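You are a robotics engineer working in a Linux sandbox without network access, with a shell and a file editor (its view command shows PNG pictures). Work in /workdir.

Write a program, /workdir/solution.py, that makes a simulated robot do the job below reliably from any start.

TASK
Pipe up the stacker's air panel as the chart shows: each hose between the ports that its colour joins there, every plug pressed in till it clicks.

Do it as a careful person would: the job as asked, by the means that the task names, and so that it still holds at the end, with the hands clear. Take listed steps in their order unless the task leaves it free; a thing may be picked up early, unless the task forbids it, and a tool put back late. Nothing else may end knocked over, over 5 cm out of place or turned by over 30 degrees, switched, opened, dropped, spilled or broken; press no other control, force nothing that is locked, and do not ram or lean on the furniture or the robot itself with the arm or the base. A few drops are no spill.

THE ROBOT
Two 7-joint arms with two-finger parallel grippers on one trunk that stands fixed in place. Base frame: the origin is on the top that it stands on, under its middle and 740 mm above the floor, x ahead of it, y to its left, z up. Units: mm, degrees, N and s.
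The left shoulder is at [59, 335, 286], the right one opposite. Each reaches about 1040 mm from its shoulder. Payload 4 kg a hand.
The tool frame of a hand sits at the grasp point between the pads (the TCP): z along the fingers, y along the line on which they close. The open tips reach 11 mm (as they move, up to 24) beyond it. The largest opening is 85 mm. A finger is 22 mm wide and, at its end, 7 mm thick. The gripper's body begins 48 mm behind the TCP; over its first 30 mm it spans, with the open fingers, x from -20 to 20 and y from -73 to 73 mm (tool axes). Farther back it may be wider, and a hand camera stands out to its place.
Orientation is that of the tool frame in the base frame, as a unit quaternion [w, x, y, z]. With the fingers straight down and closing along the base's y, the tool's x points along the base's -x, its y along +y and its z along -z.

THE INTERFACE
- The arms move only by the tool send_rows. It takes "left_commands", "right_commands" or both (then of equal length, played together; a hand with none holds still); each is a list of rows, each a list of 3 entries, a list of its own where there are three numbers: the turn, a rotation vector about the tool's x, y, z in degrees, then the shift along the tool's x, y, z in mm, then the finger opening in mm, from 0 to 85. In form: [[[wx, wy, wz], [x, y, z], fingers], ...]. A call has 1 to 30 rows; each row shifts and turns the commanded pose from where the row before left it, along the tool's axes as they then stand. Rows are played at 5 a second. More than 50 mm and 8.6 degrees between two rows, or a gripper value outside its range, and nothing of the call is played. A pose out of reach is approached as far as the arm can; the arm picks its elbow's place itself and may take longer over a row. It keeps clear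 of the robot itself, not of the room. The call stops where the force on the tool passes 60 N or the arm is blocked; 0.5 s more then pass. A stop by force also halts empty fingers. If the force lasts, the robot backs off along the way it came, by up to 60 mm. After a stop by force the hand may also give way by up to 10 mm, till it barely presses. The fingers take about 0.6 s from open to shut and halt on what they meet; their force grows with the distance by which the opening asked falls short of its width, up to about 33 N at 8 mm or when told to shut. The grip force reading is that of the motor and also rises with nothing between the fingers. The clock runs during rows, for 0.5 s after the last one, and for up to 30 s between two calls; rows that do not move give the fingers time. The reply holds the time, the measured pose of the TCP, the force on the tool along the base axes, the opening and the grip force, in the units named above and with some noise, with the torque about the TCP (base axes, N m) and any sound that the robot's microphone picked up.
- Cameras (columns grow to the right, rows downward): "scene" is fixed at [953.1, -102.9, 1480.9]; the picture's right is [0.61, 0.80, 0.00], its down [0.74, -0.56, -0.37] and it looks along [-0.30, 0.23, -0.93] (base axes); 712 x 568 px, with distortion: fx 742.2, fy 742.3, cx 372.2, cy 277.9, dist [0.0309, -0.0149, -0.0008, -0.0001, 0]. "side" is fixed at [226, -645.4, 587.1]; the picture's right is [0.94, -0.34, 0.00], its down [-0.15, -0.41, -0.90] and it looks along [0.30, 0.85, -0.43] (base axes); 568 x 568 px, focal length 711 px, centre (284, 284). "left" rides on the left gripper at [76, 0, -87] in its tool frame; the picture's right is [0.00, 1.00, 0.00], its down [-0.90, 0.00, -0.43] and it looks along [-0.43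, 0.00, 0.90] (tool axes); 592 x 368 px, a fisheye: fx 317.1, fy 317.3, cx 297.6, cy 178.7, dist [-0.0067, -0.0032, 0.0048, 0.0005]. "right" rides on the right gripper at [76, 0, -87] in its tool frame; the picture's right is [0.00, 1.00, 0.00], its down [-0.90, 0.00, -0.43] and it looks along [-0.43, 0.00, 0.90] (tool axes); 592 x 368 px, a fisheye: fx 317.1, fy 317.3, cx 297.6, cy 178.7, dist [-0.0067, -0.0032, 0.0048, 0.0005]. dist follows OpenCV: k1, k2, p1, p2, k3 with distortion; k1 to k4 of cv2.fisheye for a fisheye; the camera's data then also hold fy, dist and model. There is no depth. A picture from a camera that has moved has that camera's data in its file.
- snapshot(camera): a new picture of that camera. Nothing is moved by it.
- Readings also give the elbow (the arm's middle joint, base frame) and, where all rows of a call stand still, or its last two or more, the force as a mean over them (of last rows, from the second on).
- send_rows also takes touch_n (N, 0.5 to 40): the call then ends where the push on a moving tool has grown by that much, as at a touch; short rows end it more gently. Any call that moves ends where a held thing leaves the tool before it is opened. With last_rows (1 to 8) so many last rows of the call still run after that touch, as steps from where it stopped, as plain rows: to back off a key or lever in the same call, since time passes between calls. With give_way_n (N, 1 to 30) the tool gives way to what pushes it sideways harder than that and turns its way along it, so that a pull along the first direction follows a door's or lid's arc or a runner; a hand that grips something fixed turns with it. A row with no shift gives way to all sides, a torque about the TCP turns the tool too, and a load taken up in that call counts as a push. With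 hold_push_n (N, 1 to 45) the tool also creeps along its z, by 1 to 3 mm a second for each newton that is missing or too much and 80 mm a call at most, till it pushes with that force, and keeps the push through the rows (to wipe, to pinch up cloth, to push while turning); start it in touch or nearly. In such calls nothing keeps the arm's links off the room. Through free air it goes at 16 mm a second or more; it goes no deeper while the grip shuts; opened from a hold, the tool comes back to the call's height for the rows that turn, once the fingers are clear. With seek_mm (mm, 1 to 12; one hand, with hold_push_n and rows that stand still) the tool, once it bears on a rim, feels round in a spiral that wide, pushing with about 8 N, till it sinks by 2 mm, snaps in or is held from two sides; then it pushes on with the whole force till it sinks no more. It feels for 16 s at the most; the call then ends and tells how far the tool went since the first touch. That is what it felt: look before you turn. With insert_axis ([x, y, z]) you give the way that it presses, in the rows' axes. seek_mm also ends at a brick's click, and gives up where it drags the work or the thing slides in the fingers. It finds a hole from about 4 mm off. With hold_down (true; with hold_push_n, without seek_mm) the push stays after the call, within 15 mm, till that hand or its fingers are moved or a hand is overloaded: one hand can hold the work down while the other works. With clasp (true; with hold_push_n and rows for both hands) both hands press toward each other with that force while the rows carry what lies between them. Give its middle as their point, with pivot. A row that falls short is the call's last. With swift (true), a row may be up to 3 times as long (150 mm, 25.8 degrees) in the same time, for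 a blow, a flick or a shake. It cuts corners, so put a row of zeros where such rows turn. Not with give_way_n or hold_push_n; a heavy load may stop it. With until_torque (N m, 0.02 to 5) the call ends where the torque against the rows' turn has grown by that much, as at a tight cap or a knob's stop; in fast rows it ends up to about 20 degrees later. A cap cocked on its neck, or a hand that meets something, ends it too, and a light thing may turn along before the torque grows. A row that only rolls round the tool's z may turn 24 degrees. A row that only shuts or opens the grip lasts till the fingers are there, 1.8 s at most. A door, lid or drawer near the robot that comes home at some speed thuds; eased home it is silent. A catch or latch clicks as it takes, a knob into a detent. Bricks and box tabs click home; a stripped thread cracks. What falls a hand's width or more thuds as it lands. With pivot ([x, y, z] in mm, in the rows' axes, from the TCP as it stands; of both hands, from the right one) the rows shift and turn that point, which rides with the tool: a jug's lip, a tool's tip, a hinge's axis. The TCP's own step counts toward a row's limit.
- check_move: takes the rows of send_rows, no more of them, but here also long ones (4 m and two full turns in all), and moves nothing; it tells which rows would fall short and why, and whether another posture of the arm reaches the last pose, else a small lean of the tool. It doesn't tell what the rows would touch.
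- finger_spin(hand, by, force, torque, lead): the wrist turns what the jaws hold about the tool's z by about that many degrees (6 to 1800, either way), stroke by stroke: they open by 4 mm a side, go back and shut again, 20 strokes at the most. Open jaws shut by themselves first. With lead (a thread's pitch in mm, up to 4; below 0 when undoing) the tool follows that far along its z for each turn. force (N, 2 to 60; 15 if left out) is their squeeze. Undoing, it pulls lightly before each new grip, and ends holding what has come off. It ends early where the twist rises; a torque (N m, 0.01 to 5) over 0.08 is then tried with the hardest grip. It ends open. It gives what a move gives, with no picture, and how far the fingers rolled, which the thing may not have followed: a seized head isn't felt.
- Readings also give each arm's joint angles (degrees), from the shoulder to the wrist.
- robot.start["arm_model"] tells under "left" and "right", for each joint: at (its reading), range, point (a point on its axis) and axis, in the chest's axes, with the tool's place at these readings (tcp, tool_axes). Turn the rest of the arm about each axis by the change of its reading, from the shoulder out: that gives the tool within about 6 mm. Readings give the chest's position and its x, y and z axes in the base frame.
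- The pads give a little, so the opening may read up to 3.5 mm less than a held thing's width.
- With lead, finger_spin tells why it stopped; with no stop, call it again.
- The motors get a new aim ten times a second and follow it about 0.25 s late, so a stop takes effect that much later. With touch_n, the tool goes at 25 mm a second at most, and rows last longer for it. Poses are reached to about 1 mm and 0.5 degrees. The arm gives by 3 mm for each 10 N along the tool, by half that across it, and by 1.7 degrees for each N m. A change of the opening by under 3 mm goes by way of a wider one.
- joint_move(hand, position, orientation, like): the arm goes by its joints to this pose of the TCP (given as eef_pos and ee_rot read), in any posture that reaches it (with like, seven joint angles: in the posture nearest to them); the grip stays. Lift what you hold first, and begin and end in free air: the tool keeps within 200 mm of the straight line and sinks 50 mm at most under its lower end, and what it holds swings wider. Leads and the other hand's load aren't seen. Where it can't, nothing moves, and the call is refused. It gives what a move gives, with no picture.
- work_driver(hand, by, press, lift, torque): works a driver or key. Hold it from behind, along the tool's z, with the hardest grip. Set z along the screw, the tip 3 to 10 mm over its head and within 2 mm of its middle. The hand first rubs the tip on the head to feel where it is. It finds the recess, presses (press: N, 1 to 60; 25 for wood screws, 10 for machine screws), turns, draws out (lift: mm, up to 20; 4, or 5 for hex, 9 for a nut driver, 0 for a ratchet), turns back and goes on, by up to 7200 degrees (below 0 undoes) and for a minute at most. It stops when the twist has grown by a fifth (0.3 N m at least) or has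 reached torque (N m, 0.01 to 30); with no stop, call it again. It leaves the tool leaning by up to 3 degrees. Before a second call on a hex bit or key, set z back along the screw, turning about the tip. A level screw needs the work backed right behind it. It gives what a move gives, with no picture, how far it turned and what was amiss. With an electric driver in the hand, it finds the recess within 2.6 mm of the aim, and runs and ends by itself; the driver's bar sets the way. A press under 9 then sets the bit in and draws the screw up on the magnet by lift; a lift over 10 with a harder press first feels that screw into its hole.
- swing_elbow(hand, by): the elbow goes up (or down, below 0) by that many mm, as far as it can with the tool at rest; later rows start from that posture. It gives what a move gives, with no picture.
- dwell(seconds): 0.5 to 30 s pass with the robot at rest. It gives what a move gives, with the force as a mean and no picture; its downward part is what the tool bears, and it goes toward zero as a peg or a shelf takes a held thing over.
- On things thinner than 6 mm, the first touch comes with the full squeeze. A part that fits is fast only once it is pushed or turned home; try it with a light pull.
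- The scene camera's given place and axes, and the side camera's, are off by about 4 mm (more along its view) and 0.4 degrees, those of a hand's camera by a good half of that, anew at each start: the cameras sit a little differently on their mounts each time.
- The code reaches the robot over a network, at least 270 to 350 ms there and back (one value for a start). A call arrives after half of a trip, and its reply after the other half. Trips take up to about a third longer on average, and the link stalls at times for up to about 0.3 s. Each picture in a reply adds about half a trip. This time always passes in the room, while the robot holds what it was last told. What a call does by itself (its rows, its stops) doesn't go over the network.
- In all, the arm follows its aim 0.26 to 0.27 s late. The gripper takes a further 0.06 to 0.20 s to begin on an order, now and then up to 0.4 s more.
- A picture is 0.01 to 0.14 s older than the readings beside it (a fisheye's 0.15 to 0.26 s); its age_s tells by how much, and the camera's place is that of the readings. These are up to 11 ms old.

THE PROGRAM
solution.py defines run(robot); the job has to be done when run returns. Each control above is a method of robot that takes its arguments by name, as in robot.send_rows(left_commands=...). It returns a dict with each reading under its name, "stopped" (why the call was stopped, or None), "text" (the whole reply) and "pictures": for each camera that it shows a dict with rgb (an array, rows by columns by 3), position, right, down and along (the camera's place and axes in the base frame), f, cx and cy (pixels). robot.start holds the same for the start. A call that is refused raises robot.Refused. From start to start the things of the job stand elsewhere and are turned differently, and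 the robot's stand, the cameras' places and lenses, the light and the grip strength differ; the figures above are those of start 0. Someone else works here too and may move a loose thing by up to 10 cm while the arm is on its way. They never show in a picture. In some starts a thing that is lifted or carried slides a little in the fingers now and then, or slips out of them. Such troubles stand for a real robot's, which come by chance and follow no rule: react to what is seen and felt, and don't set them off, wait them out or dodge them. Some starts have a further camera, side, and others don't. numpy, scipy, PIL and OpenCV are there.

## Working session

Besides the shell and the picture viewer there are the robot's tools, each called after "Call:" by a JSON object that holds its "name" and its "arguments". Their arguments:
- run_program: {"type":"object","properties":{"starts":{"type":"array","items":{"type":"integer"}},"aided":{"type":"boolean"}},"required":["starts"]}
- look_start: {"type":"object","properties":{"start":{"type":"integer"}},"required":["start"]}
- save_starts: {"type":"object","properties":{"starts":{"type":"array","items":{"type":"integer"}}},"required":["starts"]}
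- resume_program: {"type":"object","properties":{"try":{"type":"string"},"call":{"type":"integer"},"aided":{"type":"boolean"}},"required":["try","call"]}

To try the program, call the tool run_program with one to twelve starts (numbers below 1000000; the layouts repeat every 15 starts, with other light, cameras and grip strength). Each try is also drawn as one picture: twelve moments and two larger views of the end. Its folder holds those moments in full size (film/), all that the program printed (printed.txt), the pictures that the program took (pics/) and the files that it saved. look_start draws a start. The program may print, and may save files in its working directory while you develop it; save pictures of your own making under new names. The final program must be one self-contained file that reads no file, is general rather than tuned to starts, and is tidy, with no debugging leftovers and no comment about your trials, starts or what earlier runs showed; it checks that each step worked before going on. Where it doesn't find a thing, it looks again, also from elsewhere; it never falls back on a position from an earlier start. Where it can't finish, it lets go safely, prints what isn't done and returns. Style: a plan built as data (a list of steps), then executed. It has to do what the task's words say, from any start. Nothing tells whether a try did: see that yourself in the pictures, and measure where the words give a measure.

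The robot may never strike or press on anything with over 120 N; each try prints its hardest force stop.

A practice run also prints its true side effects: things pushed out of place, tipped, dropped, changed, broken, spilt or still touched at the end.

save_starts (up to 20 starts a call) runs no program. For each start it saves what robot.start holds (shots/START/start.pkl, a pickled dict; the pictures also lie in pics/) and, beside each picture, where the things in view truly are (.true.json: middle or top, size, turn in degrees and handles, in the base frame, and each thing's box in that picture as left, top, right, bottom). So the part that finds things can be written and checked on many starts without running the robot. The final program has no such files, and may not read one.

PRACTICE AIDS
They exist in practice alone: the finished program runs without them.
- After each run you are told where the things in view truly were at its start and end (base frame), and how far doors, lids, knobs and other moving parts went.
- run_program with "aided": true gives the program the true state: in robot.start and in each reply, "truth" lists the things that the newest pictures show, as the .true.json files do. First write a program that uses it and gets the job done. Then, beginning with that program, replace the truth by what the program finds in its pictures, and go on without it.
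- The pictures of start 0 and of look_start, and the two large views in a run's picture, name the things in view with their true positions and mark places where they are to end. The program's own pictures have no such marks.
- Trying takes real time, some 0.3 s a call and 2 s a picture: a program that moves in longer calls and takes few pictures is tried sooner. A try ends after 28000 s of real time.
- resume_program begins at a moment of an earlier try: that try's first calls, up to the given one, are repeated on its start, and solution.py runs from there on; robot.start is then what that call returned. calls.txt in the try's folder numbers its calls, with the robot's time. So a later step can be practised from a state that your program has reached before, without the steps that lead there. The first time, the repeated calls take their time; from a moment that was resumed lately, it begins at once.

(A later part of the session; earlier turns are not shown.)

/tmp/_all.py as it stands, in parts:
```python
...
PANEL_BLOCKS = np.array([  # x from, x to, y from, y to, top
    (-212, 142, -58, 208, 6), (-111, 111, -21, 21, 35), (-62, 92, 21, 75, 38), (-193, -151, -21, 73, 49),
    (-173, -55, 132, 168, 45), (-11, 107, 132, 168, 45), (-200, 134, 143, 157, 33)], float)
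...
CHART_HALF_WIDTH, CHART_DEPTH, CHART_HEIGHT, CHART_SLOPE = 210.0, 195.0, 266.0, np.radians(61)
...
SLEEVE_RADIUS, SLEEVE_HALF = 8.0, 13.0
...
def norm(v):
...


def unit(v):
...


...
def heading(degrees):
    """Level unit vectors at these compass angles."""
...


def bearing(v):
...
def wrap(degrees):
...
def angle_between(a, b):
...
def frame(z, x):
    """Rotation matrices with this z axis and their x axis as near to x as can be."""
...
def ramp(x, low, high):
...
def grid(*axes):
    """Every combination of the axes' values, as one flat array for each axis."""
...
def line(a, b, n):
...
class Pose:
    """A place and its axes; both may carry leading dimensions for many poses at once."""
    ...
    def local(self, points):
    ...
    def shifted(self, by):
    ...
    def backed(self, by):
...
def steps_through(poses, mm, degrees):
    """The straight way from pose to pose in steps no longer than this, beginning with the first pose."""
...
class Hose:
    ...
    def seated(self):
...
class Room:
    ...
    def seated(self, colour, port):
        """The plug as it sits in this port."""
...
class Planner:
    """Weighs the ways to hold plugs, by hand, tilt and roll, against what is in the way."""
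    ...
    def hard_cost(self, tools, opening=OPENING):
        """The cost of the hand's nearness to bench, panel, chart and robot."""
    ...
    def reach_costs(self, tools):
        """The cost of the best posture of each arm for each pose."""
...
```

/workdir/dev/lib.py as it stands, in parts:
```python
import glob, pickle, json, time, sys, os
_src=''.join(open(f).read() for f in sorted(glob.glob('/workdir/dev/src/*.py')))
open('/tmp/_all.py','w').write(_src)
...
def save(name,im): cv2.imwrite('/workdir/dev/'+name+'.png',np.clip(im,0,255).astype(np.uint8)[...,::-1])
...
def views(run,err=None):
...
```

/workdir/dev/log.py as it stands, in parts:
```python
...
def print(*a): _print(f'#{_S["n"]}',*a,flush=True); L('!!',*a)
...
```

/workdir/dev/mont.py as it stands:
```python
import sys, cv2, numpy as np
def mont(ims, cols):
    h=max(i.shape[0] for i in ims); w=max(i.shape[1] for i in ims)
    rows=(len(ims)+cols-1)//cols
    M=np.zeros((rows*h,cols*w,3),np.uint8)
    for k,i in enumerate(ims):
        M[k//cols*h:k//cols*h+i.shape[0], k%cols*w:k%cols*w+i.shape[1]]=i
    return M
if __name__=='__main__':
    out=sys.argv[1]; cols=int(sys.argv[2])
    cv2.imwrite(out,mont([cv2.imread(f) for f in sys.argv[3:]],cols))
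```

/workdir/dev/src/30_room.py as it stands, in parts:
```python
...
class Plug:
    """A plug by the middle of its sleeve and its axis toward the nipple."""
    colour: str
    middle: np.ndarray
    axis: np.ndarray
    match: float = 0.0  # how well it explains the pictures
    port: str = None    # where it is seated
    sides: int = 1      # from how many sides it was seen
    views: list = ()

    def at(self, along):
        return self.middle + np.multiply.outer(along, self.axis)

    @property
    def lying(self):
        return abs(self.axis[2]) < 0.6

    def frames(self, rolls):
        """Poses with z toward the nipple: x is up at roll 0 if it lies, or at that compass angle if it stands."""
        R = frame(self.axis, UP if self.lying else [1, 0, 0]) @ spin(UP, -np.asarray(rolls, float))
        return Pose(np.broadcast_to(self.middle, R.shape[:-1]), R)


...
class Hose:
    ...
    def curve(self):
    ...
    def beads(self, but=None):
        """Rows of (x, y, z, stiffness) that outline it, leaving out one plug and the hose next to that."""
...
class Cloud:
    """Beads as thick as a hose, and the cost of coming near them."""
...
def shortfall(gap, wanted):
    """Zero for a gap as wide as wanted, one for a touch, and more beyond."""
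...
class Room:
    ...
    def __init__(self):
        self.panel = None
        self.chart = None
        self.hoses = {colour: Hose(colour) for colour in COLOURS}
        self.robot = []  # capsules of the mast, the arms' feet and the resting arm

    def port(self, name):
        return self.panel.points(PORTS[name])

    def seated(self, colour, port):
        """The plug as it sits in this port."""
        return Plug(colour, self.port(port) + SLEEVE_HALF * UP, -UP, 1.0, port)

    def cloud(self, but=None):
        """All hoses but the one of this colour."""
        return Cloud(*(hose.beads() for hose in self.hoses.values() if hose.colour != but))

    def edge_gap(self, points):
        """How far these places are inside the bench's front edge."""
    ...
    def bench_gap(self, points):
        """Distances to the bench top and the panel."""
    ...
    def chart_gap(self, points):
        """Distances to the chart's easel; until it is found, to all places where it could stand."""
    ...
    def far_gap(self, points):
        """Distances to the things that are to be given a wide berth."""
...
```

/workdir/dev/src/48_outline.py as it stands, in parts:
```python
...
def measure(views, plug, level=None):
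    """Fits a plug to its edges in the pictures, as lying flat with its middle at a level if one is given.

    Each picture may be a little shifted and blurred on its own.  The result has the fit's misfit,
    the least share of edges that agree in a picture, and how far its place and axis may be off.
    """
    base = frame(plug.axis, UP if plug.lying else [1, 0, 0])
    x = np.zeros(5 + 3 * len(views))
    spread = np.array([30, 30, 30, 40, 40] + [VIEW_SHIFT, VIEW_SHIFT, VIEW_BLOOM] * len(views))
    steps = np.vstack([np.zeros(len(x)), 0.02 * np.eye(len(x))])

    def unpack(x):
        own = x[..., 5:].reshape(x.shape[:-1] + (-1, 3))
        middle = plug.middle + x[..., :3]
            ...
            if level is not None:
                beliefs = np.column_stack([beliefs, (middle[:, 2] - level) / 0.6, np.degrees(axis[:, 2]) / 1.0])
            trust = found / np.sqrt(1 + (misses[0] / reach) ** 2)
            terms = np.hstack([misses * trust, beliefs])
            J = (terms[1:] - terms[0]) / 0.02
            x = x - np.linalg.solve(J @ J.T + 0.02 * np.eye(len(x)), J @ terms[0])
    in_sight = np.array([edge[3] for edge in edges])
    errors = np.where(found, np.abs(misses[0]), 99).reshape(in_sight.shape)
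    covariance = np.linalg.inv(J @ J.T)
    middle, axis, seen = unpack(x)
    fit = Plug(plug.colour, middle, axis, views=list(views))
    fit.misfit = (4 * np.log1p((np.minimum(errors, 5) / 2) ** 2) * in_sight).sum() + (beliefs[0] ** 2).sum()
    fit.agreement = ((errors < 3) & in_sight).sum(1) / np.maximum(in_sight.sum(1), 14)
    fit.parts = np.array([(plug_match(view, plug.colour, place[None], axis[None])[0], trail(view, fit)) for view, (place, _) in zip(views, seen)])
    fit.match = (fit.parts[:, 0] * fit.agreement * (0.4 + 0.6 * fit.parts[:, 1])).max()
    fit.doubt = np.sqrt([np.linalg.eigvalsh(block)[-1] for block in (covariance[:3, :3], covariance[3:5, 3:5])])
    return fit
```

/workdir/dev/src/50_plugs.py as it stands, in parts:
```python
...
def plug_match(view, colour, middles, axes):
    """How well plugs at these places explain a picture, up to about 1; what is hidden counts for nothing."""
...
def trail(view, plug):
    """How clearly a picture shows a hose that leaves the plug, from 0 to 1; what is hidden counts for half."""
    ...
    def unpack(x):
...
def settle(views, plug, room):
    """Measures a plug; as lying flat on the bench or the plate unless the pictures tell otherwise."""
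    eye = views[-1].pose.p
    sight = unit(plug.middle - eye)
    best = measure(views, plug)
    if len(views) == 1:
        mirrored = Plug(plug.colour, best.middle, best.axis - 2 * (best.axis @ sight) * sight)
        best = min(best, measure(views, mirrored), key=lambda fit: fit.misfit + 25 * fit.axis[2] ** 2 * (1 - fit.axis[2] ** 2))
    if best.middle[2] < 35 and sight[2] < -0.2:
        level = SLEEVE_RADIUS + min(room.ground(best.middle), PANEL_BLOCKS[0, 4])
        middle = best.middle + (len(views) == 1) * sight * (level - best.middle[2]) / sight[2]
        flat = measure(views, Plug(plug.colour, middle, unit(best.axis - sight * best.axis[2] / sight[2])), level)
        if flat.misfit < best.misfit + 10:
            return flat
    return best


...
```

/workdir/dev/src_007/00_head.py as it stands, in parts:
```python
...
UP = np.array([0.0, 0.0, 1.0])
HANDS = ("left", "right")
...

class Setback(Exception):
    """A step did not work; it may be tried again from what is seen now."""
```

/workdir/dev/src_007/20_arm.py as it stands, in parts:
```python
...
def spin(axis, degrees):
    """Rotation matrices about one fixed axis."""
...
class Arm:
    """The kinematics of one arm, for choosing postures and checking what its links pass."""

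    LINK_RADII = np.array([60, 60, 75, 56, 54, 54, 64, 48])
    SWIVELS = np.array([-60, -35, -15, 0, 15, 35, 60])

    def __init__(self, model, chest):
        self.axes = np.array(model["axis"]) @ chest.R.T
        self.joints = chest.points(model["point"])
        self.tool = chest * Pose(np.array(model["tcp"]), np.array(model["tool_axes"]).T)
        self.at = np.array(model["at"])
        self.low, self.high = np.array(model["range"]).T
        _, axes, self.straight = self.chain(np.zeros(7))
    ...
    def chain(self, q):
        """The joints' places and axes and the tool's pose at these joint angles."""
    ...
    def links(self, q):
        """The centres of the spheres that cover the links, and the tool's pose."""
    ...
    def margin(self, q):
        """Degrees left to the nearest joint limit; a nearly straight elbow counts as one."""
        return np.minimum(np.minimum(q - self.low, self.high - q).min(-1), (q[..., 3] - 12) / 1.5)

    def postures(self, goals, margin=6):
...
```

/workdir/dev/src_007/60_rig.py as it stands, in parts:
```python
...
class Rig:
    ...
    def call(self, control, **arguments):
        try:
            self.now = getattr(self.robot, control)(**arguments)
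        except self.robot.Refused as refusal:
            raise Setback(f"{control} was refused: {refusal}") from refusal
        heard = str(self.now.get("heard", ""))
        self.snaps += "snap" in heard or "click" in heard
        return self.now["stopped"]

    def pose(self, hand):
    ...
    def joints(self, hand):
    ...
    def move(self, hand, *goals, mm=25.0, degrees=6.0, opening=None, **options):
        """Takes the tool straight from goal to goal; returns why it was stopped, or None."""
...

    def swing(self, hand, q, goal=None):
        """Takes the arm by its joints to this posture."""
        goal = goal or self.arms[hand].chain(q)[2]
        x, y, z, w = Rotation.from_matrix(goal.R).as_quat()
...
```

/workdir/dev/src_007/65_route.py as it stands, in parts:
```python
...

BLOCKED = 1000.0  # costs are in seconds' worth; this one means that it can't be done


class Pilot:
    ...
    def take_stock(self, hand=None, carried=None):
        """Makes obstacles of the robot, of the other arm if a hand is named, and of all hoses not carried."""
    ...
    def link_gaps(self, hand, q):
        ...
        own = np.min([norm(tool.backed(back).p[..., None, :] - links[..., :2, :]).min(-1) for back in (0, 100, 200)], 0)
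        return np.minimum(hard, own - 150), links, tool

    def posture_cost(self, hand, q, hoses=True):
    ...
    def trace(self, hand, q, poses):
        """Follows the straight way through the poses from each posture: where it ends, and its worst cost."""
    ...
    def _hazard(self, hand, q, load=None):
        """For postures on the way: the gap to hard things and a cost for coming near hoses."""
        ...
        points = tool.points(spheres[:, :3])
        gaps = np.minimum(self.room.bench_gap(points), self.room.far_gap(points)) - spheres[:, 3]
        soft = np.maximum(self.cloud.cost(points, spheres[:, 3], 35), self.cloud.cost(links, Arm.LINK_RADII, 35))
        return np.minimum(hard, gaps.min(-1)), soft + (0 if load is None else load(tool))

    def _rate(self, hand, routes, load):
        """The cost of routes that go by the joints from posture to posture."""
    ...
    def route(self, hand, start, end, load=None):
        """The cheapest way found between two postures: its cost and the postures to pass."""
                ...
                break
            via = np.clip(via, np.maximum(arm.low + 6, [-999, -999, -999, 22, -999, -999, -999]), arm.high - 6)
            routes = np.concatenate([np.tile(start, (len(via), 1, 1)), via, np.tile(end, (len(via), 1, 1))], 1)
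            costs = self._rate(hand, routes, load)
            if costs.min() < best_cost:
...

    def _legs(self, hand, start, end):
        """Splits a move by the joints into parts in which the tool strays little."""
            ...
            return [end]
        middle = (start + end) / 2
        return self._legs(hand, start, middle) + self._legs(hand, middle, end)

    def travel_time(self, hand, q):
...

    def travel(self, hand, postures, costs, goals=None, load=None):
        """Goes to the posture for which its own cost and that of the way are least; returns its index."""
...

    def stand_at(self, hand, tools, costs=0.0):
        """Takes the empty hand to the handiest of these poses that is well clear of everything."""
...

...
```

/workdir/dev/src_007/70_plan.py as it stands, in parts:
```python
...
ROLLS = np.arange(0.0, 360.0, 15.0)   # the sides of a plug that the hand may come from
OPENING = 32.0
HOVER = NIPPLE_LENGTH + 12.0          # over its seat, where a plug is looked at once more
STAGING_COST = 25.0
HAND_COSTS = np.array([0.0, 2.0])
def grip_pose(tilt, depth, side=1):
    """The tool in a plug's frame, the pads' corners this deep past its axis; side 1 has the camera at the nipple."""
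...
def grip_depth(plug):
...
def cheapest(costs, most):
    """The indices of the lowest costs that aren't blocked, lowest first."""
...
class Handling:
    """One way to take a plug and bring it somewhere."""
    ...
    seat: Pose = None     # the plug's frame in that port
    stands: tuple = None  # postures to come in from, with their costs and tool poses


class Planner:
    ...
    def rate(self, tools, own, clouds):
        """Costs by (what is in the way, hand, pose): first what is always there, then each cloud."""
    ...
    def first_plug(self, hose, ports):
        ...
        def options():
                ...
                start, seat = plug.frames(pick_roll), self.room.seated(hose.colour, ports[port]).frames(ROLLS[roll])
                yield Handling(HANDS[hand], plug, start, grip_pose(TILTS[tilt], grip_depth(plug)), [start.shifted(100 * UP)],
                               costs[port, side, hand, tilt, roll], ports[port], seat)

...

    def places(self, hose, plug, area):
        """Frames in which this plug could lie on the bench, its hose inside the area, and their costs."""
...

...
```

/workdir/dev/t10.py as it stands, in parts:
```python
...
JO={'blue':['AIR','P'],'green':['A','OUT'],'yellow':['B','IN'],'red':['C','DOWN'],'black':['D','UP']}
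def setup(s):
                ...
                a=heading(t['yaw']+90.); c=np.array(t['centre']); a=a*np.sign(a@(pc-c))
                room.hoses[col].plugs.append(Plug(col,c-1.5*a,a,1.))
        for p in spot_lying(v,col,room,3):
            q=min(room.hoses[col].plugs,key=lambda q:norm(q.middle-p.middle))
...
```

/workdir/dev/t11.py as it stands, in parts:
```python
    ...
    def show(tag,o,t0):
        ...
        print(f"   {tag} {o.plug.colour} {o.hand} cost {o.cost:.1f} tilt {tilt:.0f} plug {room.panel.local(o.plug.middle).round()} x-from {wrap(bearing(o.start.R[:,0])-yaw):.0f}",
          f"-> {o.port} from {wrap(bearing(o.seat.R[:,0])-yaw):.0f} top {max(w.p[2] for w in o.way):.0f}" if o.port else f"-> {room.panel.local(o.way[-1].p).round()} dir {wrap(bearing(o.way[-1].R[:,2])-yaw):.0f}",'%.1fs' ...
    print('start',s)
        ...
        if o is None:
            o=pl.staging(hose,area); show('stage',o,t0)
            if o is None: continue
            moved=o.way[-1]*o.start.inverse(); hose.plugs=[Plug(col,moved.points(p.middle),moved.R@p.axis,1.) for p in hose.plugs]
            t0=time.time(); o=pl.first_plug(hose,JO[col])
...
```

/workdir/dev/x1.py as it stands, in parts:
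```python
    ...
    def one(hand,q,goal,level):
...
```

```bash
cd /workdir/runs; grep -h "refused" 007_*/log.txt | cut -c1-420 | sort | uniq -c | sort -rn | head -8; echo; grep -n -B4 "refused" 007_start9/log.txt | cut -c1-200 | head -30; head -c 1500 007_start9/calls.txt
```

```text
      8 !! fit the yellow hose: joint_move was refused: it found no way there; nothing moved
      3 !! fit the green hose: joint_move was refused: it found no way there; nothing moved
      3 !! fit the blue hose: joint_move was refused: it found no way there; nothing moved
      1 !! fit the red hose: joint_move was refused: it found no way there; nothing moved

44-      route cost 43.1 direct time 7.0 stops 2
45-      route cost 34.2 direct time 7.6 stops 1
46-      route cost 29.0 direct time 5.6 stops 1
47-      route cost 37.1 direct time 8.6 stops 2
48:!! fit the green hose: joint_move was refused: it found no way there; nothing moved
--
84-      route cost 28.4 direct time 7.0 stops 2
85-      route cost 20.2 direct time 7.6 stops 1
86-      route cost 25.4 direct time 6.2 stops 2
87-   #37 t=107 cpu 3 real 5 l dq 9  p[114.8 216.7 153. ] q[ -90  -16 -144  133   -4   60 -122] F[ 0.2  0.2 -0.4] w16.0   
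88:!! fit the green hose: joint_move was refused: it found no way there; nothing moved
--
234-   #118 look right (look_at<look_at) cpu 0 true [([102.0, 243.0, 8.0], -169.0, 90), ([55.0, 235.0, 8.0], -170.0, 90)]
235-   #119 t=360 cpu 0 real 4 r dq 5  p[246.2 403.1 247. ] q[ 66  57  -5  30 -16  76 162] F[ 0.9  0.9 -0.6] w85.2   
236-   #120 look right (look_at<look_at) cpu 0 true [([102.0, 243.0, 8.0], -169.0, 90), ([55.0, 235.0, 8.0], -170.0, 90)]
237-   #121 t=365 cpu 1 real 3 r dq 1  p[182.  397.1 629. ] q[ 56  33 -18  39 -38  60 120] F[0.  0.5 0. ] w85.2   
238:!! fit the yellow hose: joint_move was refused: it found no way there; nothing moved
--
252-      route cost 1019.9 direct time 6.7 stops 2
253-      route cost 33.6 direct time 7.9 stops 2
254-   #129 t=389 cpu 6 real 8 l dq 2  p[354.2 439.1 634.8] q[  59  -19   21   72 -129 -108   -6] F[-0.2 -0.3  0.4] w32.4   
255-   #130 t=393 cpu 0 real 4 l dq 8  p[346.2 252.1 269.3] q[  71   -1   11  133 -131  -63  -35] F[ 0.6 -0.6  0.6] w32.4   
256:!! fit the yellow hose: joint_move was refused: it found no way there; nothing moved
--
268-      route cost 29.1 direct time 8.2 stops 1
269-      route cost 121.9 direct time 9.2 stops 2
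270-      route cost 1051.7 direct time 7.6 stops 1
271-   #137 t=418 cpu 8 real 11 l dq 2  p[202.7 174.6 224.5] q[  71   20   -7  116 -159  -83  -28] F[ 0.  -0.4  0.6] w32.4   
272:!! fit the yellow hose: joint_move was refused: it found no way there; nothing moved
--
1 0.4 s snapshot
2 3.8 s joint_move
3 4.2 s snapshot
4 7.0 s joint_move
5 7.4 s snapshot
6 10.9 s joint_move
7 11.3 s snapshot
8 16.4 s joint_move
9 16.8 s snapshot
10 17.9 s snapshot
11 32.2 s joint_move
12 32.6 s snapshot
13 38.4 s send_rows
14 46.8 s joint_move
15 50.3 s joint_move
16 50.7 s snapshot
17 53.7 s send_rows
18 55.7 s send_rows
19 57.2 s send_rows
20 57.6 s snapshot
21 60.1 s send_rows
22 67.5 s send_rows
23 69.6 s send_rows
24 70.0 s snapshot
25 74.6 s joint_move
26 78.6 s joint_move
27 79.0 s snapshot
28 88.7 s joint_move
29 92.4 s joint_move
30 92.7 s snapshot
31 95.3 s send_rows
32 97.2 s send_rows
33 98.7 s send_rows
34 99.1 s snapshot
35 101.6 s send_rows
36 106.8 s joint_move
37 108.4 s send_rows
38 110.5 s send_rows
39 110.9 s snapshot
40 115.6 s joint_move
41 116.0 s snapshot
42 126.3 s joint_move
43 131.0 s joint_move
44 134.6 s joint_move
45 134.9 s snapshot
46 137.8 s send_rows
47 140.0 s send_rows
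48 141.5 s send_rows
49 141.8 s snapshot
50 144.3 s send_rows
51 152.8 s joint_move
52 155.0 s joint_move
53 159.6 s joint_move
54 162.1 s send_rows
55 162.5 s snapshot
56 164.0 s send_rows
57 165.5 s send_rows
58 171.7 s send_rows
59 173.0 s send_rows
60 175.2 s send_rows
61 175.6 s snapshot
62 179.6 s joint_move
63 179.9 s snapshot
64 185.8 s joint_move
65 186.2 s snapshot
66 194.5 s joint_move
67 196.9 s joint_move
68 197.2 s snapshot
69 200.5 s send_rows
70 202.6 s send_rows
71 203.0 s snapshot
72 205.5 s joint_move
73 205.9 s snapshot
74 215.2 s join
```

```bash
cd /workdir/runs; grep -h -B3 -A1 "hold_=" 007_start0/log.txt | sed -e 's/ cpu [0-9]* real [0-9]*//' -e 's/ q\[[^]]*\]//' | cut -c1-330 | head -44; grep -h "in-hand" 007_*/log.txt | cut -c1-90 | head -24
```

```text
      miss [ 0.5 -0.3  0.4] 0.1deg
   #82 t=230 l rows 7 touch=4 p[574.1 513.4  91.1] F[ 0.3 -0.6 -2. ] w16.0   stopped in row 5 (left hand): the force on the tool changed by as much as was asked; the commanded pose now li
      miss [-0.9  0.7  9.9] 0.2deg
   #83 t=247 l rows 3 hold_=20 seek_=5 p[571.6 512.1  85.5] F[-0.4 -0.4  7.4] w16.0  [[-2.3, -1.1, -3.4]] 
      text: ["left joints allow a turn about the tool's z of: [150.0, -360.0]", 'the left tool went since the first touch: [-2.3, -1.1, -3.4]']
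   #84 t=255 l rows 3 hold_=28 seek_=5 p[572.3 511.8  80.5] F[-0.3 -0.4  8.8] w15.6 snap [[0.4, -0.1, -4.8]] stopped in row 3 (left hand): it sank and bears again, or is held from two sides; the commanded pose is now th
      text: ["left joints allow a turn about the tool's z of: [160.0, -360.0]", 'the left tool went since the first touch: [0.4, -0.1, -4.8]', 'heard: snap', 'stopped in row 3 (left hand): it sank and bears again, or is held from two sides; the commanded pose is now the measured one']
--
      miss [-0.2  0.1 -1.1] 0.4deg
   #101 t=307 l rows 7 touch=4 p[653.8 400.9  80.9] F[ 0.9  0.7 -3.4] w16.1   stopped in row 5 (left hand): the force on the tool changed by as much as was asked; the commanded pose now li
      miss [-0.6  0.1  9.7] 0.2deg
   #102 t=324 l rows 3 hold_=20 seek_=5 p[654.7 400.   76.9] F[-1.1  1.9  7.5] w16.1  [[0.9, -1.1, -2.6]] 
      text: ["left joints allow a turn about the tool's z of: [50.0, -310.0]", 'the left tool went since the first touch: [0.9, -1.1, -2.6]']
   #103 t=331 l rows 3 hold_=28 seek_=5 p[654.2 402.4  72.8] F[1.4 5.2 8. ] w16.1 snap [[-0.5, 2.3, -4.1]] stopped in row 3 (left hand): it sank and bears again, or is held from two sides; the commanded pose is now th
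      text: ["left joints allow a turn about the tool's z of: [40.0, -310.0]", 'the left tool went since the first touch: [-0.5, 2.3, -4.1]', 'heard: snap', 'stopped in row 3 (left hand): it sank and bears again, or is held from two sides; the commanded pose is now the measured one']
--
      miss [0.8 0.1 0.1] 0.3deg
   #136 t=423 l rows 7 touch=4 p[586.6 306.7  85.2] F[ 0.8  0.7 -0.4] w16.0   stopped in row 4 (left hand): the force on the tool changed by as much as was asked; the commanded pose now li
      miss [ 0.2  0.8 13.4] 0.2deg
   #137 t=427 l rows 3 hold_=20 seek_=5 p[585.9 303.7  71.7] F[-2.1 -0.5  8.6] w16.0 snap [[-0.1, -2.3, -9.9]] stopped in row 3 (left hand): it sank and bears again, or is held from two sides; the commanded pose is now th
      text: ["left joints allow a turn about the tool's z of: [320.0, -70.0]", 'the left tool went since the first touch: [-0.1, -2.3, -9.9]', 'heard: snap', 'stopped in row 3 (left hand): it sank and bears again, or is held from two sides; the commanded pose is now the measured one']
--
      miss [ 0.4 -0.7 -0.3] 0.4deg
   #152 t=460 l rows 7 touch=4 p[467.1 403.   94.1] F[ 0.   0.2 -2.8] w15.6   stopped in row 5 (left hand): the force on the tool changed by as much as was asked; the commanded pose now li
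      miss [-0.2  0.8  9.8] 0.0deg
   #153 t=478 l rows 3 hold_=20 seek_=5 p[467.8 401.3  89.5] F[-0.8  1.3  7.3] w15.6  [[0.6, -1.4, -3.0]] 
      text: ["left joints allow a turn about the tool's z of: [330.0, -80.0]", 'the left tool went since the first touch: [0.6, -1.4, -3.0]']
   #154 t=486 l rows 3 hold_=28 seek_=5 p[466.5 400.   86. ] F[-1.7  0.6  8.5] w15.6 snap [[-1.2, -1.2, -3.3]] stopped in row 3 (left hand): it sank and bears again, or is held from two sides; the commanded pose is now th
      text: ["left joints allow a turn about the tool's z of: [330.0, -80.0]", 'the left tool went since the first touch: [-1.2, -1.2, -3.3]', 'heard: snap', 'stopped in row 3 (left hand): it sank and bears again, or is held from two sides; the commanded pose is now the measured one']
--
      miss [-0.8  0.9  0.3] 0.1deg
   #208 t=620 l rows 7 touch=4 p[497.9 217.   97.7] F[-0.1  1.   0.5] w16.2   stopped in row 4 (left hand): the force on the tool changed by as much as was asked; the commanded pose now li
      miss [ 0.1  0.3 13.1] 0.1deg
   #209 t=626 l rows 3 hold_=20 seek_=5 p[496.6 214.3  84.4] F[-1.5  2.1  7.5] w16.2 snap [[-1.4, -2.6, -13.3]] stopped in row 3 (left hand): it sank and bears again, or is held from two sides; the commanded pose is now th
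      text: ["left joints allow a turn about the tool's z of: [340.0, -60.0]", 'the left tool went since the first touch: [-1.4, -2.6, -13.3]', 'heard: snap', 'stopped in row 3 (left hand): it sank and bears again, or is held from two sides; the commanded pose is now the measured one']
--
      miss [0.8 0.8 0.2] 0.1deg
   #224 t=657 l rows 7 touch=4 p[565.2 279.3  85.2] F[ 0.2  0.7 -2.1] w16.1   stopped in row 5 (left hand): the force on the tool changed by as much as was asked; the commanded pose now li
      miss [-0.5  0.  10.3] 0.2deg
   #225 t=661 l rows 3 hold_=20 seek_=5 p[566.  278.4  76. ] F[-2.1  0.5  8.2] w16.1 snap [[0.4, -0.9, -6.6]] stopped in row 3 (left hand): it sank and bears again, or is held from two sides; the commanded pose is now th
      text: ["left joints allow a turn about the tool's z of: [340.0, -40.0]", 'the left tool went since the first touch: [0.4, -0.9, -6.6]', 'heard: snap', 'stopped in row 3 (left hand): it sank and bears again, or is held from two sides; the commanded pose is now the measured one']
      in-hand err (n,y,a) [-0.   0.5  1.4] tilt believed 90 true 90
      in-hand err (n,y,a) [-1.  -0.1  1.8] tilt believed 95 true 90
      in-hand err (n,y,a) [-0.9 -0.3  0.8] tilt believed 77 true 79
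      in-hand err (n,y,a) [-0.8 -0.1  0.8] tilt believed 0 true 3
      in-hand err (n,y,a) [ 1.1 -0.2  1.6] tilt believed 11 true 9
      in-hand err (n,y,a) [0.7 0.1 1.7] tilt believed 0 true 2
      in-hand err (n,y,a) [-2.   0.1  0.8] tilt believed 86 true 87
      in-hand err (n,y,a) [-0.9 -0.4  0.8] tilt believed 0 true 2
      in-hand err (n,y,a) [ 0.9 -0.3  1. ] tilt believed 4 true 3
      in-hand err (n,y,a) [ 0.2 -0.1  1.4] tilt believed 0 true 2
      in-hand err (n,y,a) [-0.   0.6  0.2] tilt believed 90 true 90
      in-hand err (n,y,a) [-0.  -0.1  1. ] tilt believed 90 true 90
      in-hand err (n,y,a) [-0.9 -0.6  0.5] tilt believed 80 true 90
      in-hand err (n,y,a) [-0.6  0.1  0.1] tilt believed 0 true 11
      in-hand err (n,y,a) [0.7 0.5 1.4] tilt believed 13 true 14
      in-hand err (n,y,a) [ 0.4 -0.3  1. ] tilt believed 0 true 1
      in-hand err (n,y,a) [-0.  -0.2  0.2] tilt believed 90 true 90
      in-hand err (n,y,a) [-1.5  0.5  0.2] tilt believed 98 true 90
      in-hand err (n,y,a) [-1.8  0.5 -0.3] tilt believed 98 true 90
      in-hand err (n,y,a) [-2.1  0.3  0.1] tilt believed 103 true 90
      in-hand err (n,y,a) [-0.  -0.4 -0.1] tilt believed 90 true 90
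      in-hand err (n,y,a) [ 0.6  0.4 -0.3] tilt believed 0 true 2
      in-hand err (n,y,a) [ 0.4 -0.1  0.8] tilt believed 6 true 6
      in-hand err (n,y,a) [0.1 0.2 1.1] tilt believed 0 true 2
```

```bash
cd /workdir/dev; cat > v5.py <<'E'
from lib import *
ims=[]
for run in sys.argv[2:]:
    V,_=views(run)
    ims+=[cv2.putText(v.raw[60:368,130:470].copy(),f'{run[-2:]} {v.n} {v.who[:14]}',(4,14),0,.45,(255,0,255),1) for v in V if v.cam!='scene' and v.opening<20 and sys.argv[1] in v.who]
save('m1',mont(ims[:12],4))
E
python3 v5.py press 007_start0 007_start6
```

```text
(no output)
```

View /workdir/dev/m1.png

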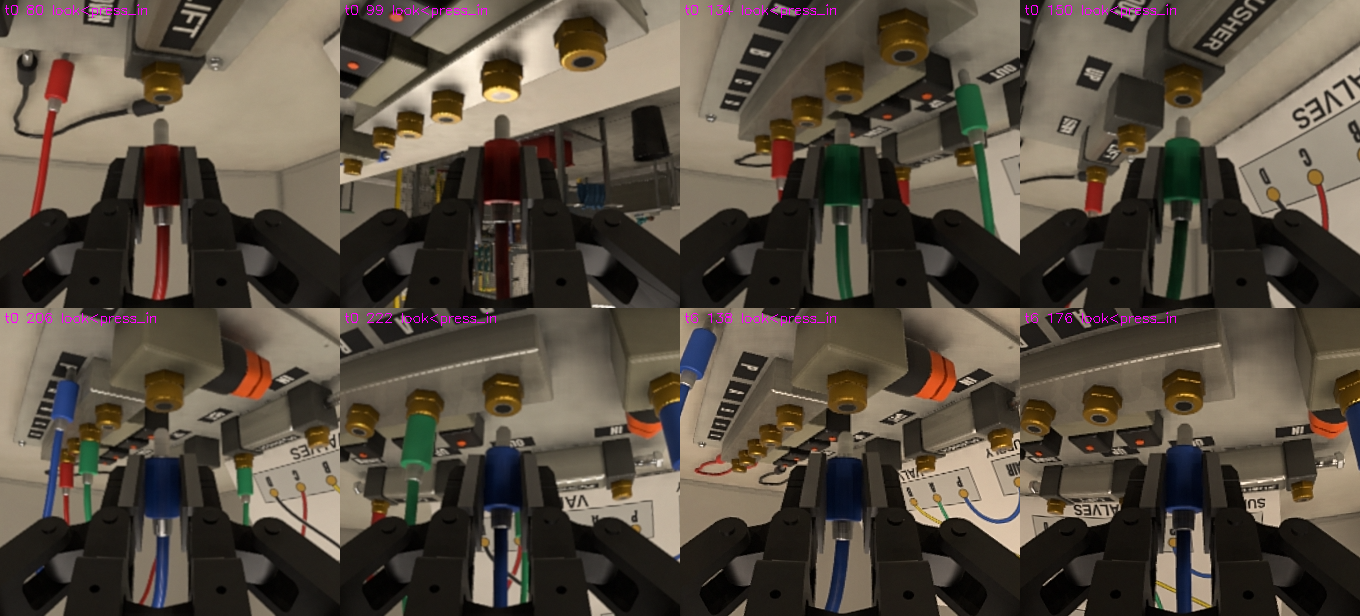

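```bash
cd /workdir/dev; python3 - <<'E'
import pickle, numpy as np, glob
O=[o for f in glob.glob('/tmp/007*.pkl') for o in pickle.load(open(f,'rb')) if o['kind']=='tp' and o['match']>.5]
for nm,S in (('flat',[o for o in O if o['doubt'][1]<1.05]),('free',[o for o in O if o['doubt'][1]>=1.05])):
    for lo,hi in((0,180),(180,260),(260,500)):
        T=[o for o in S if lo<o['d']<=hi]
        if T: print(nm,lo,hi,len(T),np.percentile([o['doubt'] for o in T],[10,50,90],axis=0).T.round(1).tolist(),np.percentile([np.linalg.norm(o['e']) for o in T],[50,90]).round(1))
E
python3 - <<'E'
import re
def sub(f,a,b,n=1):
    s=open(f).read(); assert a in s,(f,a); open(f,'w').write(s.replace(a,b,n))
import os; os.chdir('/workdir/dev/src')
sub('00_head.py','''class Setback(Exception):
    """A step did not work; it may be tried again from what is seen now."""
''','''class Setback(Exception):
    """A step did not work; it may be tried again from what is seen now."""


class Refusal(Setback):
    """The robot refused a call, and nothing moved."""
''')
# arm
sub('20_arm.py','''        """Degrees left to the nearest joint limit; a nearly straight elbow counts as one."""
        return np.minimum(np.minimum(q - self.low, self.high - q).min(-1), (q[..., 3] - 12) / 1.5)
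''','''        """Degrees left to the nearest joint limit; a nearly straight elbow or wrist counts as one."""
        limits = np.minimum(q - self.low, self.high - q).min(-1)
        return np.min([limits, (q[..., 3] - 12) / 1.5, 3.5 + 1.5 * np.abs(q[..., 5])], 0)

    @staticmethod
    def between(start, end):
        """A posture about halfway between two, at which the wrist isn't straight."""
        postures = start + np.array([[0.5], [0.4], [0.6], [0.3], [0.7]]) * (end - start)
        return postures[np.minimum(np.abs(postures[:, 5]), 12).argmax()]
''')
# room
sub('30_room.py','''    match: float = 0.0  # how well it explains the pictures
    port: str = None    # where it is seated
    sides: int = 1      # from how many sides it was seen
    views: list = ()
''','''    match: float = 0.0      # how well it explains the pictures, about 1 at best
    port: str = None        # where it is seated
    views: list = ()        # the hand pictures that it was measured in, the newest last
    misfit: float = 0.0     # of its edges in these
    agreed: bool = False    # whether each of them bears it out
    flat: bool = False      # whether it was measured as lying flat
''')
sub('30_room.py','''        self.robot = []  # capsules of the mast, the arms' feet and the resting arm
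''','''        self.robot = []  # capsules of the mast, the arms' feet and the resting arm
        self.area = None  # the hull round the panel and the hoses: the bench is free of other things there

    def claim(self, points):
        """Adds these places to the work area."""
        known = [] if self.area is None else [self.area.points[self.area.vertices]]
        self.area = ConvexHull(np.concatenate(known + [np.reshape(points, (-1, 3))[:, :2]]))

    def outside(self, points):
        """How far these places are outside the work area."""
        if self.area is None:
            return np.full(points.shape[:-1], np.inf)
        return (points[..., :2] @ self.area.equations[:, :2].T + self.area.equations[:, 2]).max(-1)
''')
# outline
sub('48_outline.py','''    Each picture may be a little shifted and blurred on its own.  The result has the fit's misfit,
    the least share of edges that agree in a picture, and how far its place and axis may be off.
''','''    Each picture may be a little shifted and blurred on its own.
''')
s=open('48_outline.py').read(); i=s.index('    covariance = np.linalg.inv')
open('48_outline.py','w').write(s[:i]+'''    middle, axis, seen = unpack(x)
    fit = Plug(plug.colour, middle, axis, views=list(views), flat=level is not None)
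    fit.misfit = (4 * np.log1p((np.minimum(errors, 5) / 2) ** 2) * in_sight).sum() + (beliefs[0] ** 2).sum()
    agreement = ((errors < 3) & in_sight).sum(1) / np.maximum(in_sight.sum(1), 14)
    matches = agreement * [plug_match(view, plug.colour, place[None], axis[None])[0] * (0.4 + 0.6 * trail(view, fit))
                           for view, (place, _) in zip(views, seen)]
    fit.match = matches.max() + 0.25 * np.sort([0, *matches])[-2]
    fit.agreed = agreement.min() > 0.5 and matches.min() > 0.2
    return fit


''')
sub('50_plugs.py','''        if flat.misfit < best.misfit + 10:
            return flat
    return best
''','''        if flat.misfit < best.misfit + 18:
            return flat
    return best


def follow_up(view, known, fresh, room):
    """A known plug measured anew with one more picture, in which these plugs were spotted; None if it isn't there."""
    sight = view.pose.p - known.middle
    views = [old for old in known.views if angle_between(old.pose.p - known.middle, sight) > 15][-2:] + [view]
    starts = [known] + [plug for plug in fresh if norm(plug.middle - known.middle) < 25]
    fits = [fit for fit in (settle(views, start, room) for start in starts) if fit.agreed]
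    return min(fits, key=lambda fit: fit.misfit, default=None)


def certain(plug):
    """Whether a plug is known well enough to reach for it: seen lying flat, or from two sides."""
    sights = np.array([view.pose.p - plug.middle for view in plug.views]).reshape(-1, 3)
    spread = angle_between(sights[:, None], sights).max(initial=0)
    return plug.match > 0.62 and (spread > 28 or plug.flat and norm(sights).min() < 330)
''')
# rig
sub('60_rig.py','raise Setback(f"{control} was refused','raise Refusal(f"{control} was refused')
s=open('60_rig.py').read(); i=s.index('    def swing(')
open('60_rig.py','w').write(s[:i]+'''    def swing(self, hand, q, goal=None, halvings=2):
        """Takes the arm by its joints to this posture, in parts or by rows if need be; tells whether it has it."""
        arm, start = self.arms[hand], self.joints(hand)
        goal = goal or arm.chain(q)[2]
        x, y, z, w = Rotation.from_matrix(goal.R).as_quat()
        try:
            stopped = self.call("joint_move", hand=hand, position=goal.p.tolist(), orientation=[w, x, y, z], like=q.tolist())
        except Refusal:
            span = np.abs(q - start).max()
            if halvings and span > 25:
                return self.swing(hand, arm.between(start, q), None, halvings - 1) and self.swing(hand, q, goal, halvings - 1)
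            tools = arm.chain(line(start, q, int(span / 8) + 2))[2]
            stopped = self.move(hand, *(tools[i] for i in range(1, len(tools.p) - 1)), goal)
        if stopped:
            raise Setback(f"the {hand} arm was stopped on its way: {stopped}")
        return np.abs(self.joints(hand) - q).max() < 20


''')
# route
sub('65_route.py','''        return np.minimum(hard, own - 150), links, tool
''','''        if self.room.chart is not None:
            upper_arm = arm.shoulder + unit(links[..., :1, :] - arm.shoulder) * np.array([[50], [85], [120], [155]])
            hard = np.minimum(hard, 8 + 3 * (self.room.chart_gap(upper_arm).min(-1) - arm.UPPER_RADIUS))
        return np.minimum(hard, own - 150), links, tool
''')
sub('20_arm.py','''    SWIVELS =''','''    UPPER_RADIUS = 45.0  # of the slender part next to the shoulder
    SWIVELS =''')
sub('65_route.py','''        gaps = np.minimum(self.room.bench_gap(points), self.room.far_gap(points)) - spheres[:, 3]
''','''        clutter = CLUTTER_HEIGHT * ramp(self.room.outside(tool.p), 20, 120)[..., None]
        gaps = np.min([self.room.bench_gap(points), self.room.far_gap(points), points[..., 2] - clutter], 0) - spheres[:, 3]
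''')
sub('65_route.py','''it can't be done
''','''it can't be done
CLUTTER_HEIGHT = 80.0  # left free for whatever lies about outside the work area
''')
sub('65_route.py','''arm.high - 6)
''','''arm.high - 6)
            via[..., 5] = np.copysign(np.maximum(np.abs(via[..., 5]), 12), via[..., 5])
''')
sub('65_route.py','middle = (start + end) / 2','middle = Arm.between(start, end)')
s=open('65_route.py').read(); i=s.index('    def travel(self'); j=s.index('    def stand_at')
open('65_route.py','w').write(s[:i]+'''    def _choose(self, hand, postures, costs, load):
        """The index of the posture for which its own cost and that of the way there are least, and that way."""
        start = self.rig.joints(hand)
        floor = costs + self.travel_time(hand, postures)
        index = np.argsort(floor)[:min(24, np.sum(costs < BLOCKED))]
        if not len(index):
            raise Setback(f"the {hand} arm can't get there")
        direct = self._rate(hand, np.stack([np.tile(start, (len(index), 1)), postures[index]], 1), load)
        best = (BLOCKED, None, None)
        for i in index[np.argsort(floor[index] + np.minimum(direct / 4, 12))][:5]:
            if best[0] > floor[i] + 8:
                cost, way = self.route(hand, start, postures[i], load)
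                best = min(best, (cost + costs[i], i, way), key=lambda found: found[0])
        if best[0] >= BLOCKED:
            raise Setback(f"no free way for the {hand} arm")
        return best[1:]

    def travel(self, hand, postures, costs, goals=None, load=None):
        """Goes to the best of these postures, anew from where the arm is whenever it strays from the way."""
        for _ in range(4):
            i, way = self._choose(hand, postures, costs, load)
            *stops, end = (q for a, b in itertools.pairwise(way) for q in self._legs(hand, a, b))
            if all(self.rig.swing(hand, q) for q in stops) and self.rig.swing(hand, end, goals and goals[i]):
                return
        raise Setback(f"the {hand} arm doesn't keep to its way")

    def back_off(self, hand):
        """Draws the open fingers away from what is between them: straight back if there is room, else upward."""
        tool, q = self.rig.pose(hand), self.rig.joints(hand)
        self.take_stock(hand)
        goals = [tool.backed(back).shifted(rise * UP) for back, rise in ((65, 0), (45, 25), (20, 50), (-15, 70))]
        traced = [self.trace(hand, q[None], [tool, goal]) for goal in goals]
        costs = [cost[0] + 20 * shortfall(self._hazard(hand, end)[0][0], 20) + 3 * i for i, (end, cost) in enumerate(traced)]
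        self.rig.move(hand, goals[np.argmin(costs)], mm=12)

'''+s[j:])
# plan
s=open('70_plan.py').read(); i=s.index('    def places(self')
open('70_plan.py','w').write(s[:i]+'''    def places(self, hose, plug):
        """Frames in which this plug could lie on the bench to be picked up well, its hose's shape, and their costs."""
        shape = plug.frames(0).local(np.concatenate([hose.curve()[::3]] + [p.at(np.array([22, -12])) for p in hose.plugs]))
        if not plug.lying:
            shape = shape * [0, 1, 1]
        x, y, yaw = grid(np.arange(-390, 391, 30), np.arange(-390, 391, 30), ROLLS)
        frames = Pose(plug.middle * [1, 1, 0] + np.stack([x, y, SLEEVE_RADIUS + 0 * x], -1), frame(heading(yaw), UP))
        points = frames.points(shape) * [1, 1, 0] + SLEEVE_RADIUS * UP
        outside = self.room.outside(points).max(-1)
        frames, points, outside = (v[outside < 40] for v in (frames, points, outside))
        body = frames.points([[0, 0, 24], [0, 0, 0], [0, 0, -35]])
        ground = self.room.ground(frames.points([(0, y, z) for y in (-28, 28) for z in (-35, 0, 35)]))
        costs = (4 * ramp(outside, 0, 40) + 10 * shortfall(self.room.bench_gap(points + 22 * UP).min(-1), 24)
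                 + 20 * shortfall(self.room.far_gap(points).min(-1), 50) + self.pilot.cloud.cost(points, 4, 20).clip(0, 4)
                 + 8 * self.pilot.cloud.cost(body, 10, 25) + 12 * shortfall(self.room.edge_gap(points).min(-1) - 15, 45)
                 + BLOCKED * (self.room.edge_gap(points).min(-1) < 25) + BLOCKED * (ground.max(-1) > 0))
        costs += norm(frames.p - plug.middle) / 80 + angle_between(frames.R[..., 2], plug.axis) / 60
        keep = np.argsort(costs)[:900]
        costs = costs[keep] + 2 * self.rate(frames[keep] * grip_pose(45, 7.0), Cloud(), [self.pilot.cloud]).sum(0).min(0)
        best = np.argsort(costs)[:150]
        return frames[keep[best]], shape, costs[best]

    def staging(self, hose):
        """How to lay a hose out anew so that it can be picked up at a useful tilt, or None."""
        self.pilot.take_stock(carried=hose.colour)
        cloud, options = self.pilot.cloud, []
        for plug in hose.plugs:
            on_bench = plug.lying and plug.middle[2] < 20
            tilt, side, roll = grid([-60, -45, -30, -15, 15, 40], [1, -1], [-12, 0, 12] if on_bench else ROLLS)
            grips = grip_pose(tilt, grip_depth(plug), side)
            takes = self.rate(plug.frames(roll) * grips, Cloud(hose.beads(plug)), [cloud]).sum(0)
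            takes += np.abs(wrap(roll)) / 4 * plug.lying + 0.5 * (side < 0) + 20 * ramp(plug.match, 0.65, 0.4)
            frames, shape, costs = self.places(hose, plug)
            place, dip = grid(np.arange(len(costs)), [0, 15, 30])
            dipped = frames[place] * Pose(dip[:, None] * [0.27, 0, 0], spin(np.array([0, -1.0, 0]), dip))
            for hand, i in cheapest(takes, 5):
                start, ends = plug.frames(roll[i]), dipped * Pose(0 * UP, spin(UP, -roll[i] * on_bench))
                total = takes[hand, i] + costs[place] + dip / 15 + self.rate(ends * grips[i], Cloud(), [cloud]).sum(0)[hand]
                for j, in cheapest(total, 3):
                    lift = (LIFT + self.room.ground(line(start.p, ends.p[j], 12)).max()) * UP
                    way = [start.shifted(lift), ends[j].shifted(lift), ends[j]]
                    swept = steps_through(way[:2], 30, 12).points(shape) - 35 * UP
                    touch = 2 * cloud.cost(swept, 8, 25).max() + 10 * shortfall(self.room.far_gap(swept).min(), 35)
                    options.append(Handling(HANDS[hand], plug, start, grips[i], way, total[j] + touch, rest=frames[place[j]]))
        return self.best(sorted(options, key=lambda option: option.cost), 6)


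''')
sub('70_plan.py','''STAGING_COST = 25.0''','''LIFT = 105.0                          # at which a hose held by one plug hangs free of the bench
STAGING_COST = 25.0''')
sub('70_plan.py','[start.shifted(100 * UP)]','[start.shifted(LIFT * UP)]')
sub('70_plan.py','''    stands: tuple''','''    rest: Pose = None     # or as it will lie on the bench
    stands: tuple''')
sub('70_plan.py','OPENING = 32.0\n','OPENING, WIDE_OPENING = 32.0, 48.0\n')
E
sed -i 's/room.hoses\[col\]\.plugs.append(Plug(col,c-1.5\*a,a,1.))/room.hoses[col].plugs.append(Plug(col,c-1.5*a,a,1.))/; s/spot_lying(v,col,room,3)/spot_lying(v,col,room.may_hold_plug,3)/' t10.py
sed -i 's/^    area = .*/    room.claim(np.concatenate(known + [hose.curve() for hose in room.hoses.values()]))/; s/pl.staging(hose,area)/pl.staging(hose)/; s/moved=o.way\[-1\]\*o.start.inverse()/moved=o.rest*o.plug.frames(0).inverse()/; s/dir {wrap(bearing(o.way\[-1\].R\[:,2\])-yaw):.0f}"/dir {wrap(bearing(o.way[-1].R[:,2])-yaw):.0f} dip {o.way[-1].R[2,2]:.2f}"/' t11.py
(python3 t11.py 0 1 4 5 > /tmp/a.txt 2>&1 &  python3 t11.py 6 7 8 10 > /tmp/b.txt 2>&1; wait); grep -h -E "start|stage|None|Error|line" /tmp/a.txt /tmp/b.txt | cut -c1-150
```

```text
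flat 0 180 21 [[0.7, 0.8, 1.0], [0.8, 0.9, 1.0]] [1.9 2.7]
flat 180 260 78 [[0.7, 0.8, 1.0], [0.8, 1.0, 1.0]] [1.2 2.5]
flat 260 500 30 [[0.7, 0.8, 1.2], [0.8, 1.0, 1.0]] [1.4 2.5]
free 0 180 12 [[0.7, 1.2, 2.0], [1.1, 1.3, 3.1]] [1.7 2.8]
free 180 260 78 [[0.9, 2.1, 3.9], [1.1, 2.1, 4.5]] [2.2 4.5]
free 260 500 16 [[0.9, 1.2, 3.4], [1.1, 1.2, 3.5]] [1.8 2.6]
start 0
   stage black left cost 7.4 tilt -15 plug [243. 115.   8.] x-from -45 -> [221. 221.   8.] dir 75 dip 0.00 5.6s
   stage red left cost 7.8 tilt -30 plug [198. -45.   8.] x-from -45 -> [198. 209.   8.] dir 75 dip 0.00 7.0s
start 1
   stage black left cost 6.2 tilt -15 plug [239. 117.   8.] x-from -45 -> [218. 181.   8.] dir 60 dip 0.00 4.5s
   stage red left cost 7.6 tilt -30 plug [ 218. -110.    8.] x-from -45 -> [-142.  -91.    8.] dir -180 dip 0.00 5.5s
start 4
   stage red left cost 20.3 tilt -30 plug [223. -32.   8.] x-from -45 -> [-180.  -93.    8.] dir 180 dip 0.00 6.0s
start 5
   stage black left cost 7.7 tilt -30 plug [229.  60.   8.] x-from -45 -> [187. 230.   8.] dir 75 dip 0.00 8.4s
   stage red left cost 21.4 tilt -30 plug [231. -31.   8.] x-from 82 -> [189.  96.   8.] dir -105 dip 0.00 7.1s
start 6
   stage black left cost 11.4 tilt -15 plug [229. 104.   8.] x-from -45 -> [208. 167.   8.] dir 60 dip 0.00 4.4s
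   stage red left cost 12.8 tilt -15 plug [205.  -1.   8.] x-from -45 -> [225. 190.   8.] dir 60 dip 0.00 6.0s
start 7
   stage black left cost 3.3 tilt -15 plug [240. 143.   8.] x-from -45 -> [219. 164.   8.] dir 60 dip 0.00 4.9s
   stage red left cost 11.3 tilt -30 plug [255. -89.   8.] x-from -45 -> [232. 144.   8.] dir 60 dip 0.00 5.0s
start 8
   stage black left cost 7.1 tilt -15 plug [212. 154.   8.] x-from -45 -> [213. 197.   8.] dir 60 dip 0.00 6.1s
   stage None
start 10
   stage black left cost 7.1 tilt -15 plug [236. 130.   8.] x-from -45 -> [215. 236.   8.] dir 60 dip 0.00 6.7s
   stage red left cost 24.1 tilt -30 plug [207.   9.   8.] x-from 120 -> [186.  72.   8.] dir -105 dip 0.00 5.4s
```

```bash
cd /workdir/dev; cat > t18.py <<'E'
from t10 import *
s=int(sys.argv[1]); col=sys.argv[2]
f,rig,room,pilot,pl,ch=setup(s)
known = [room.panel.points([(x, y, 0) for x in PANEL_BLOCKS[0, :2] for y in PANEL_BLOCKS[0, 2:4]]),room.chart.points([[-CHART_HALF_WIDTH, 0, 0], [CHART_HALF_WIDTH, 0, 0]])]
room.claim(np.concatenate(known + [hose.curve() for hose in room.hoses.values()]))
for c in sys.argv[3:]: room.hoses[c]=Hose(c,[room.seated(c,p) for p in JO[c]])
hose=room.hoses[col]; pilot.take_stock(carried=col); cloud=pilot.cloud
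print('shoulder',room.panel.local(rig.arms['left'].shoulder),room.panel.local(rig.arms['right'].shoulder),'chart',room.panel.local(room.chart.p))
for plug in hose.plugs:
    print(room.panel.local(plug.middle),wrap(bearing(plug.axis)-bearing(room.panel.R[:,0])),norm(plug.middle-rig.arms['left'].shoulder*[1,1,0]))
    tilt, side, roll = grid([-60, -45, -30, -15, 15, 40], [1, -1], [-12, 0, 12]); grips = grip_pose(tilt, 7, side)
    r=pl.rate(plug.frames(roll) * grips, Cloud(hose.beads(plug)), [cloud]); takes=r.sum(0); hc=pl.hard_cost(plug.frames(roll)*grips); rc=pl.reach_costs(plug.frames(roll)*grips)
    for k in np.argsort(takes[0])[:4]: print('   ',tilt[k],side[k],roll[k],r[:,0,k],hc[k],rc[:,k])
    fr,shape,c=pl.places(hose,plug); print('  places',c[[0,10,50,149]],room.panel.local(fr.p[:3]).round().tolist())
oc=Planner.complete
def cc(self,o):
    c0=o.cost; oc(self,o); print('   opt',round(c0,1),'->',round(o.cost,1),room.panel.local(o.way[-1].p).round()); return o
Planner.complete=cc
pl.staging(hose)
E
python3 t18.py 8 red black; python3 t18.py 10 red black
```

```text
shoulder [-416.41  437.36  285.7 ] [-885.93  -26.48  285.7 ] chart [ 65.47 284.55   0.  ]
[232.29 -23.72   8.  ] 151.61702415907945 795.9110730712458
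    -30 -1 0 [0.01 0.23] 0.014255365211455281 [   0. 1002.]
    -15 -1 0 [3. 0.] 0.10004591698363972 [   2.9 1002. ]
    -15 1 0 [3. 0.] 0.10004591698363972 [   2.9 1002. ]
    -30 1 -12 [4.09 0.  ] 4.058613147928663 [   0. 1002.]
  places [2.37 3.   4.44 6.21] [[211.0, -2.0, 8.0], [254.0, -3.0, 8.0], [211.0, -45.0, 8.0]]
[255.9   17.84   8.  ] 151.61702415907945 792.5066735663436
    -30 1 0 [0.01 0.  ] 0.014255365211455281 [   0. 1002.]
    -30 -1 0 [0.01 0.  ] 0.014255365211455281 [   0. 1002.]
    -15 -1 0 [2.45 0.  ] 0.10004591698363972 [   2.35 1002.  ]
    -15 1 0 [2.45 0.  ] 0.10004591698363972 [   2.35 1002.  ]
  places [2.24 2.82 3.86 5.84] [[256.0, 18.0, 8.0], [256.0, 18.0, 8.0], [213.0, 18.0, 8.0]]
shoulder [-417.14  432.53  285.8 ] [-884.49  -33.49  285.8 ] chart [ 14.76 287.94   0.  ]
[231.04 -33.76   8.  ] -150.1160997400047 798.5152085681999
    -30 -1 -12 [4.48 0.  ] 4.058613147928663 [   0.39 1002.  ]
    -30 1 -12 [4.48 0.  ] 4.058613147928663 [   0.39 1002.  ]
    -45 -1 -12 [4.36 3.39] 3.972658822380636 [   0.32 1002.  ]
    -45 1 -12 [4.36 3.39] 3.972658822380636 [   0.32 1002.  ]
  places [1.4  2.79 5.29 8.03] [[210.0, -13.0, 8.0], [210.0, 30.0, 8.0], [231.0, 9.0, 8.0]]
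[207.09   8.72   8.  ] -150.1160997400047 754.5450072305705
    -30 -1 0 [0.82 0.  ] 0.014255365211455281 [   0.81 1002.  ]
    -30 1 0 [0.82 0.99] 0.014255365211455281 [   0.81 1002.  ]
    -30 -1 -12 [4.06 3.05] 4.058613147928663 [   0. 1002.]
    -30 1 -12 [4.06 7.88] 4.058613147928663 [   0. 1002.]
  places [1.02 2.05 4.3  7.64] [[207.0, 9.0, 8.0], [207.0, 9.0, 8.0], [186.0, 30.0, 8.0]]
   opt 21.6 -> 24.1 [186.  72.   8.]
```

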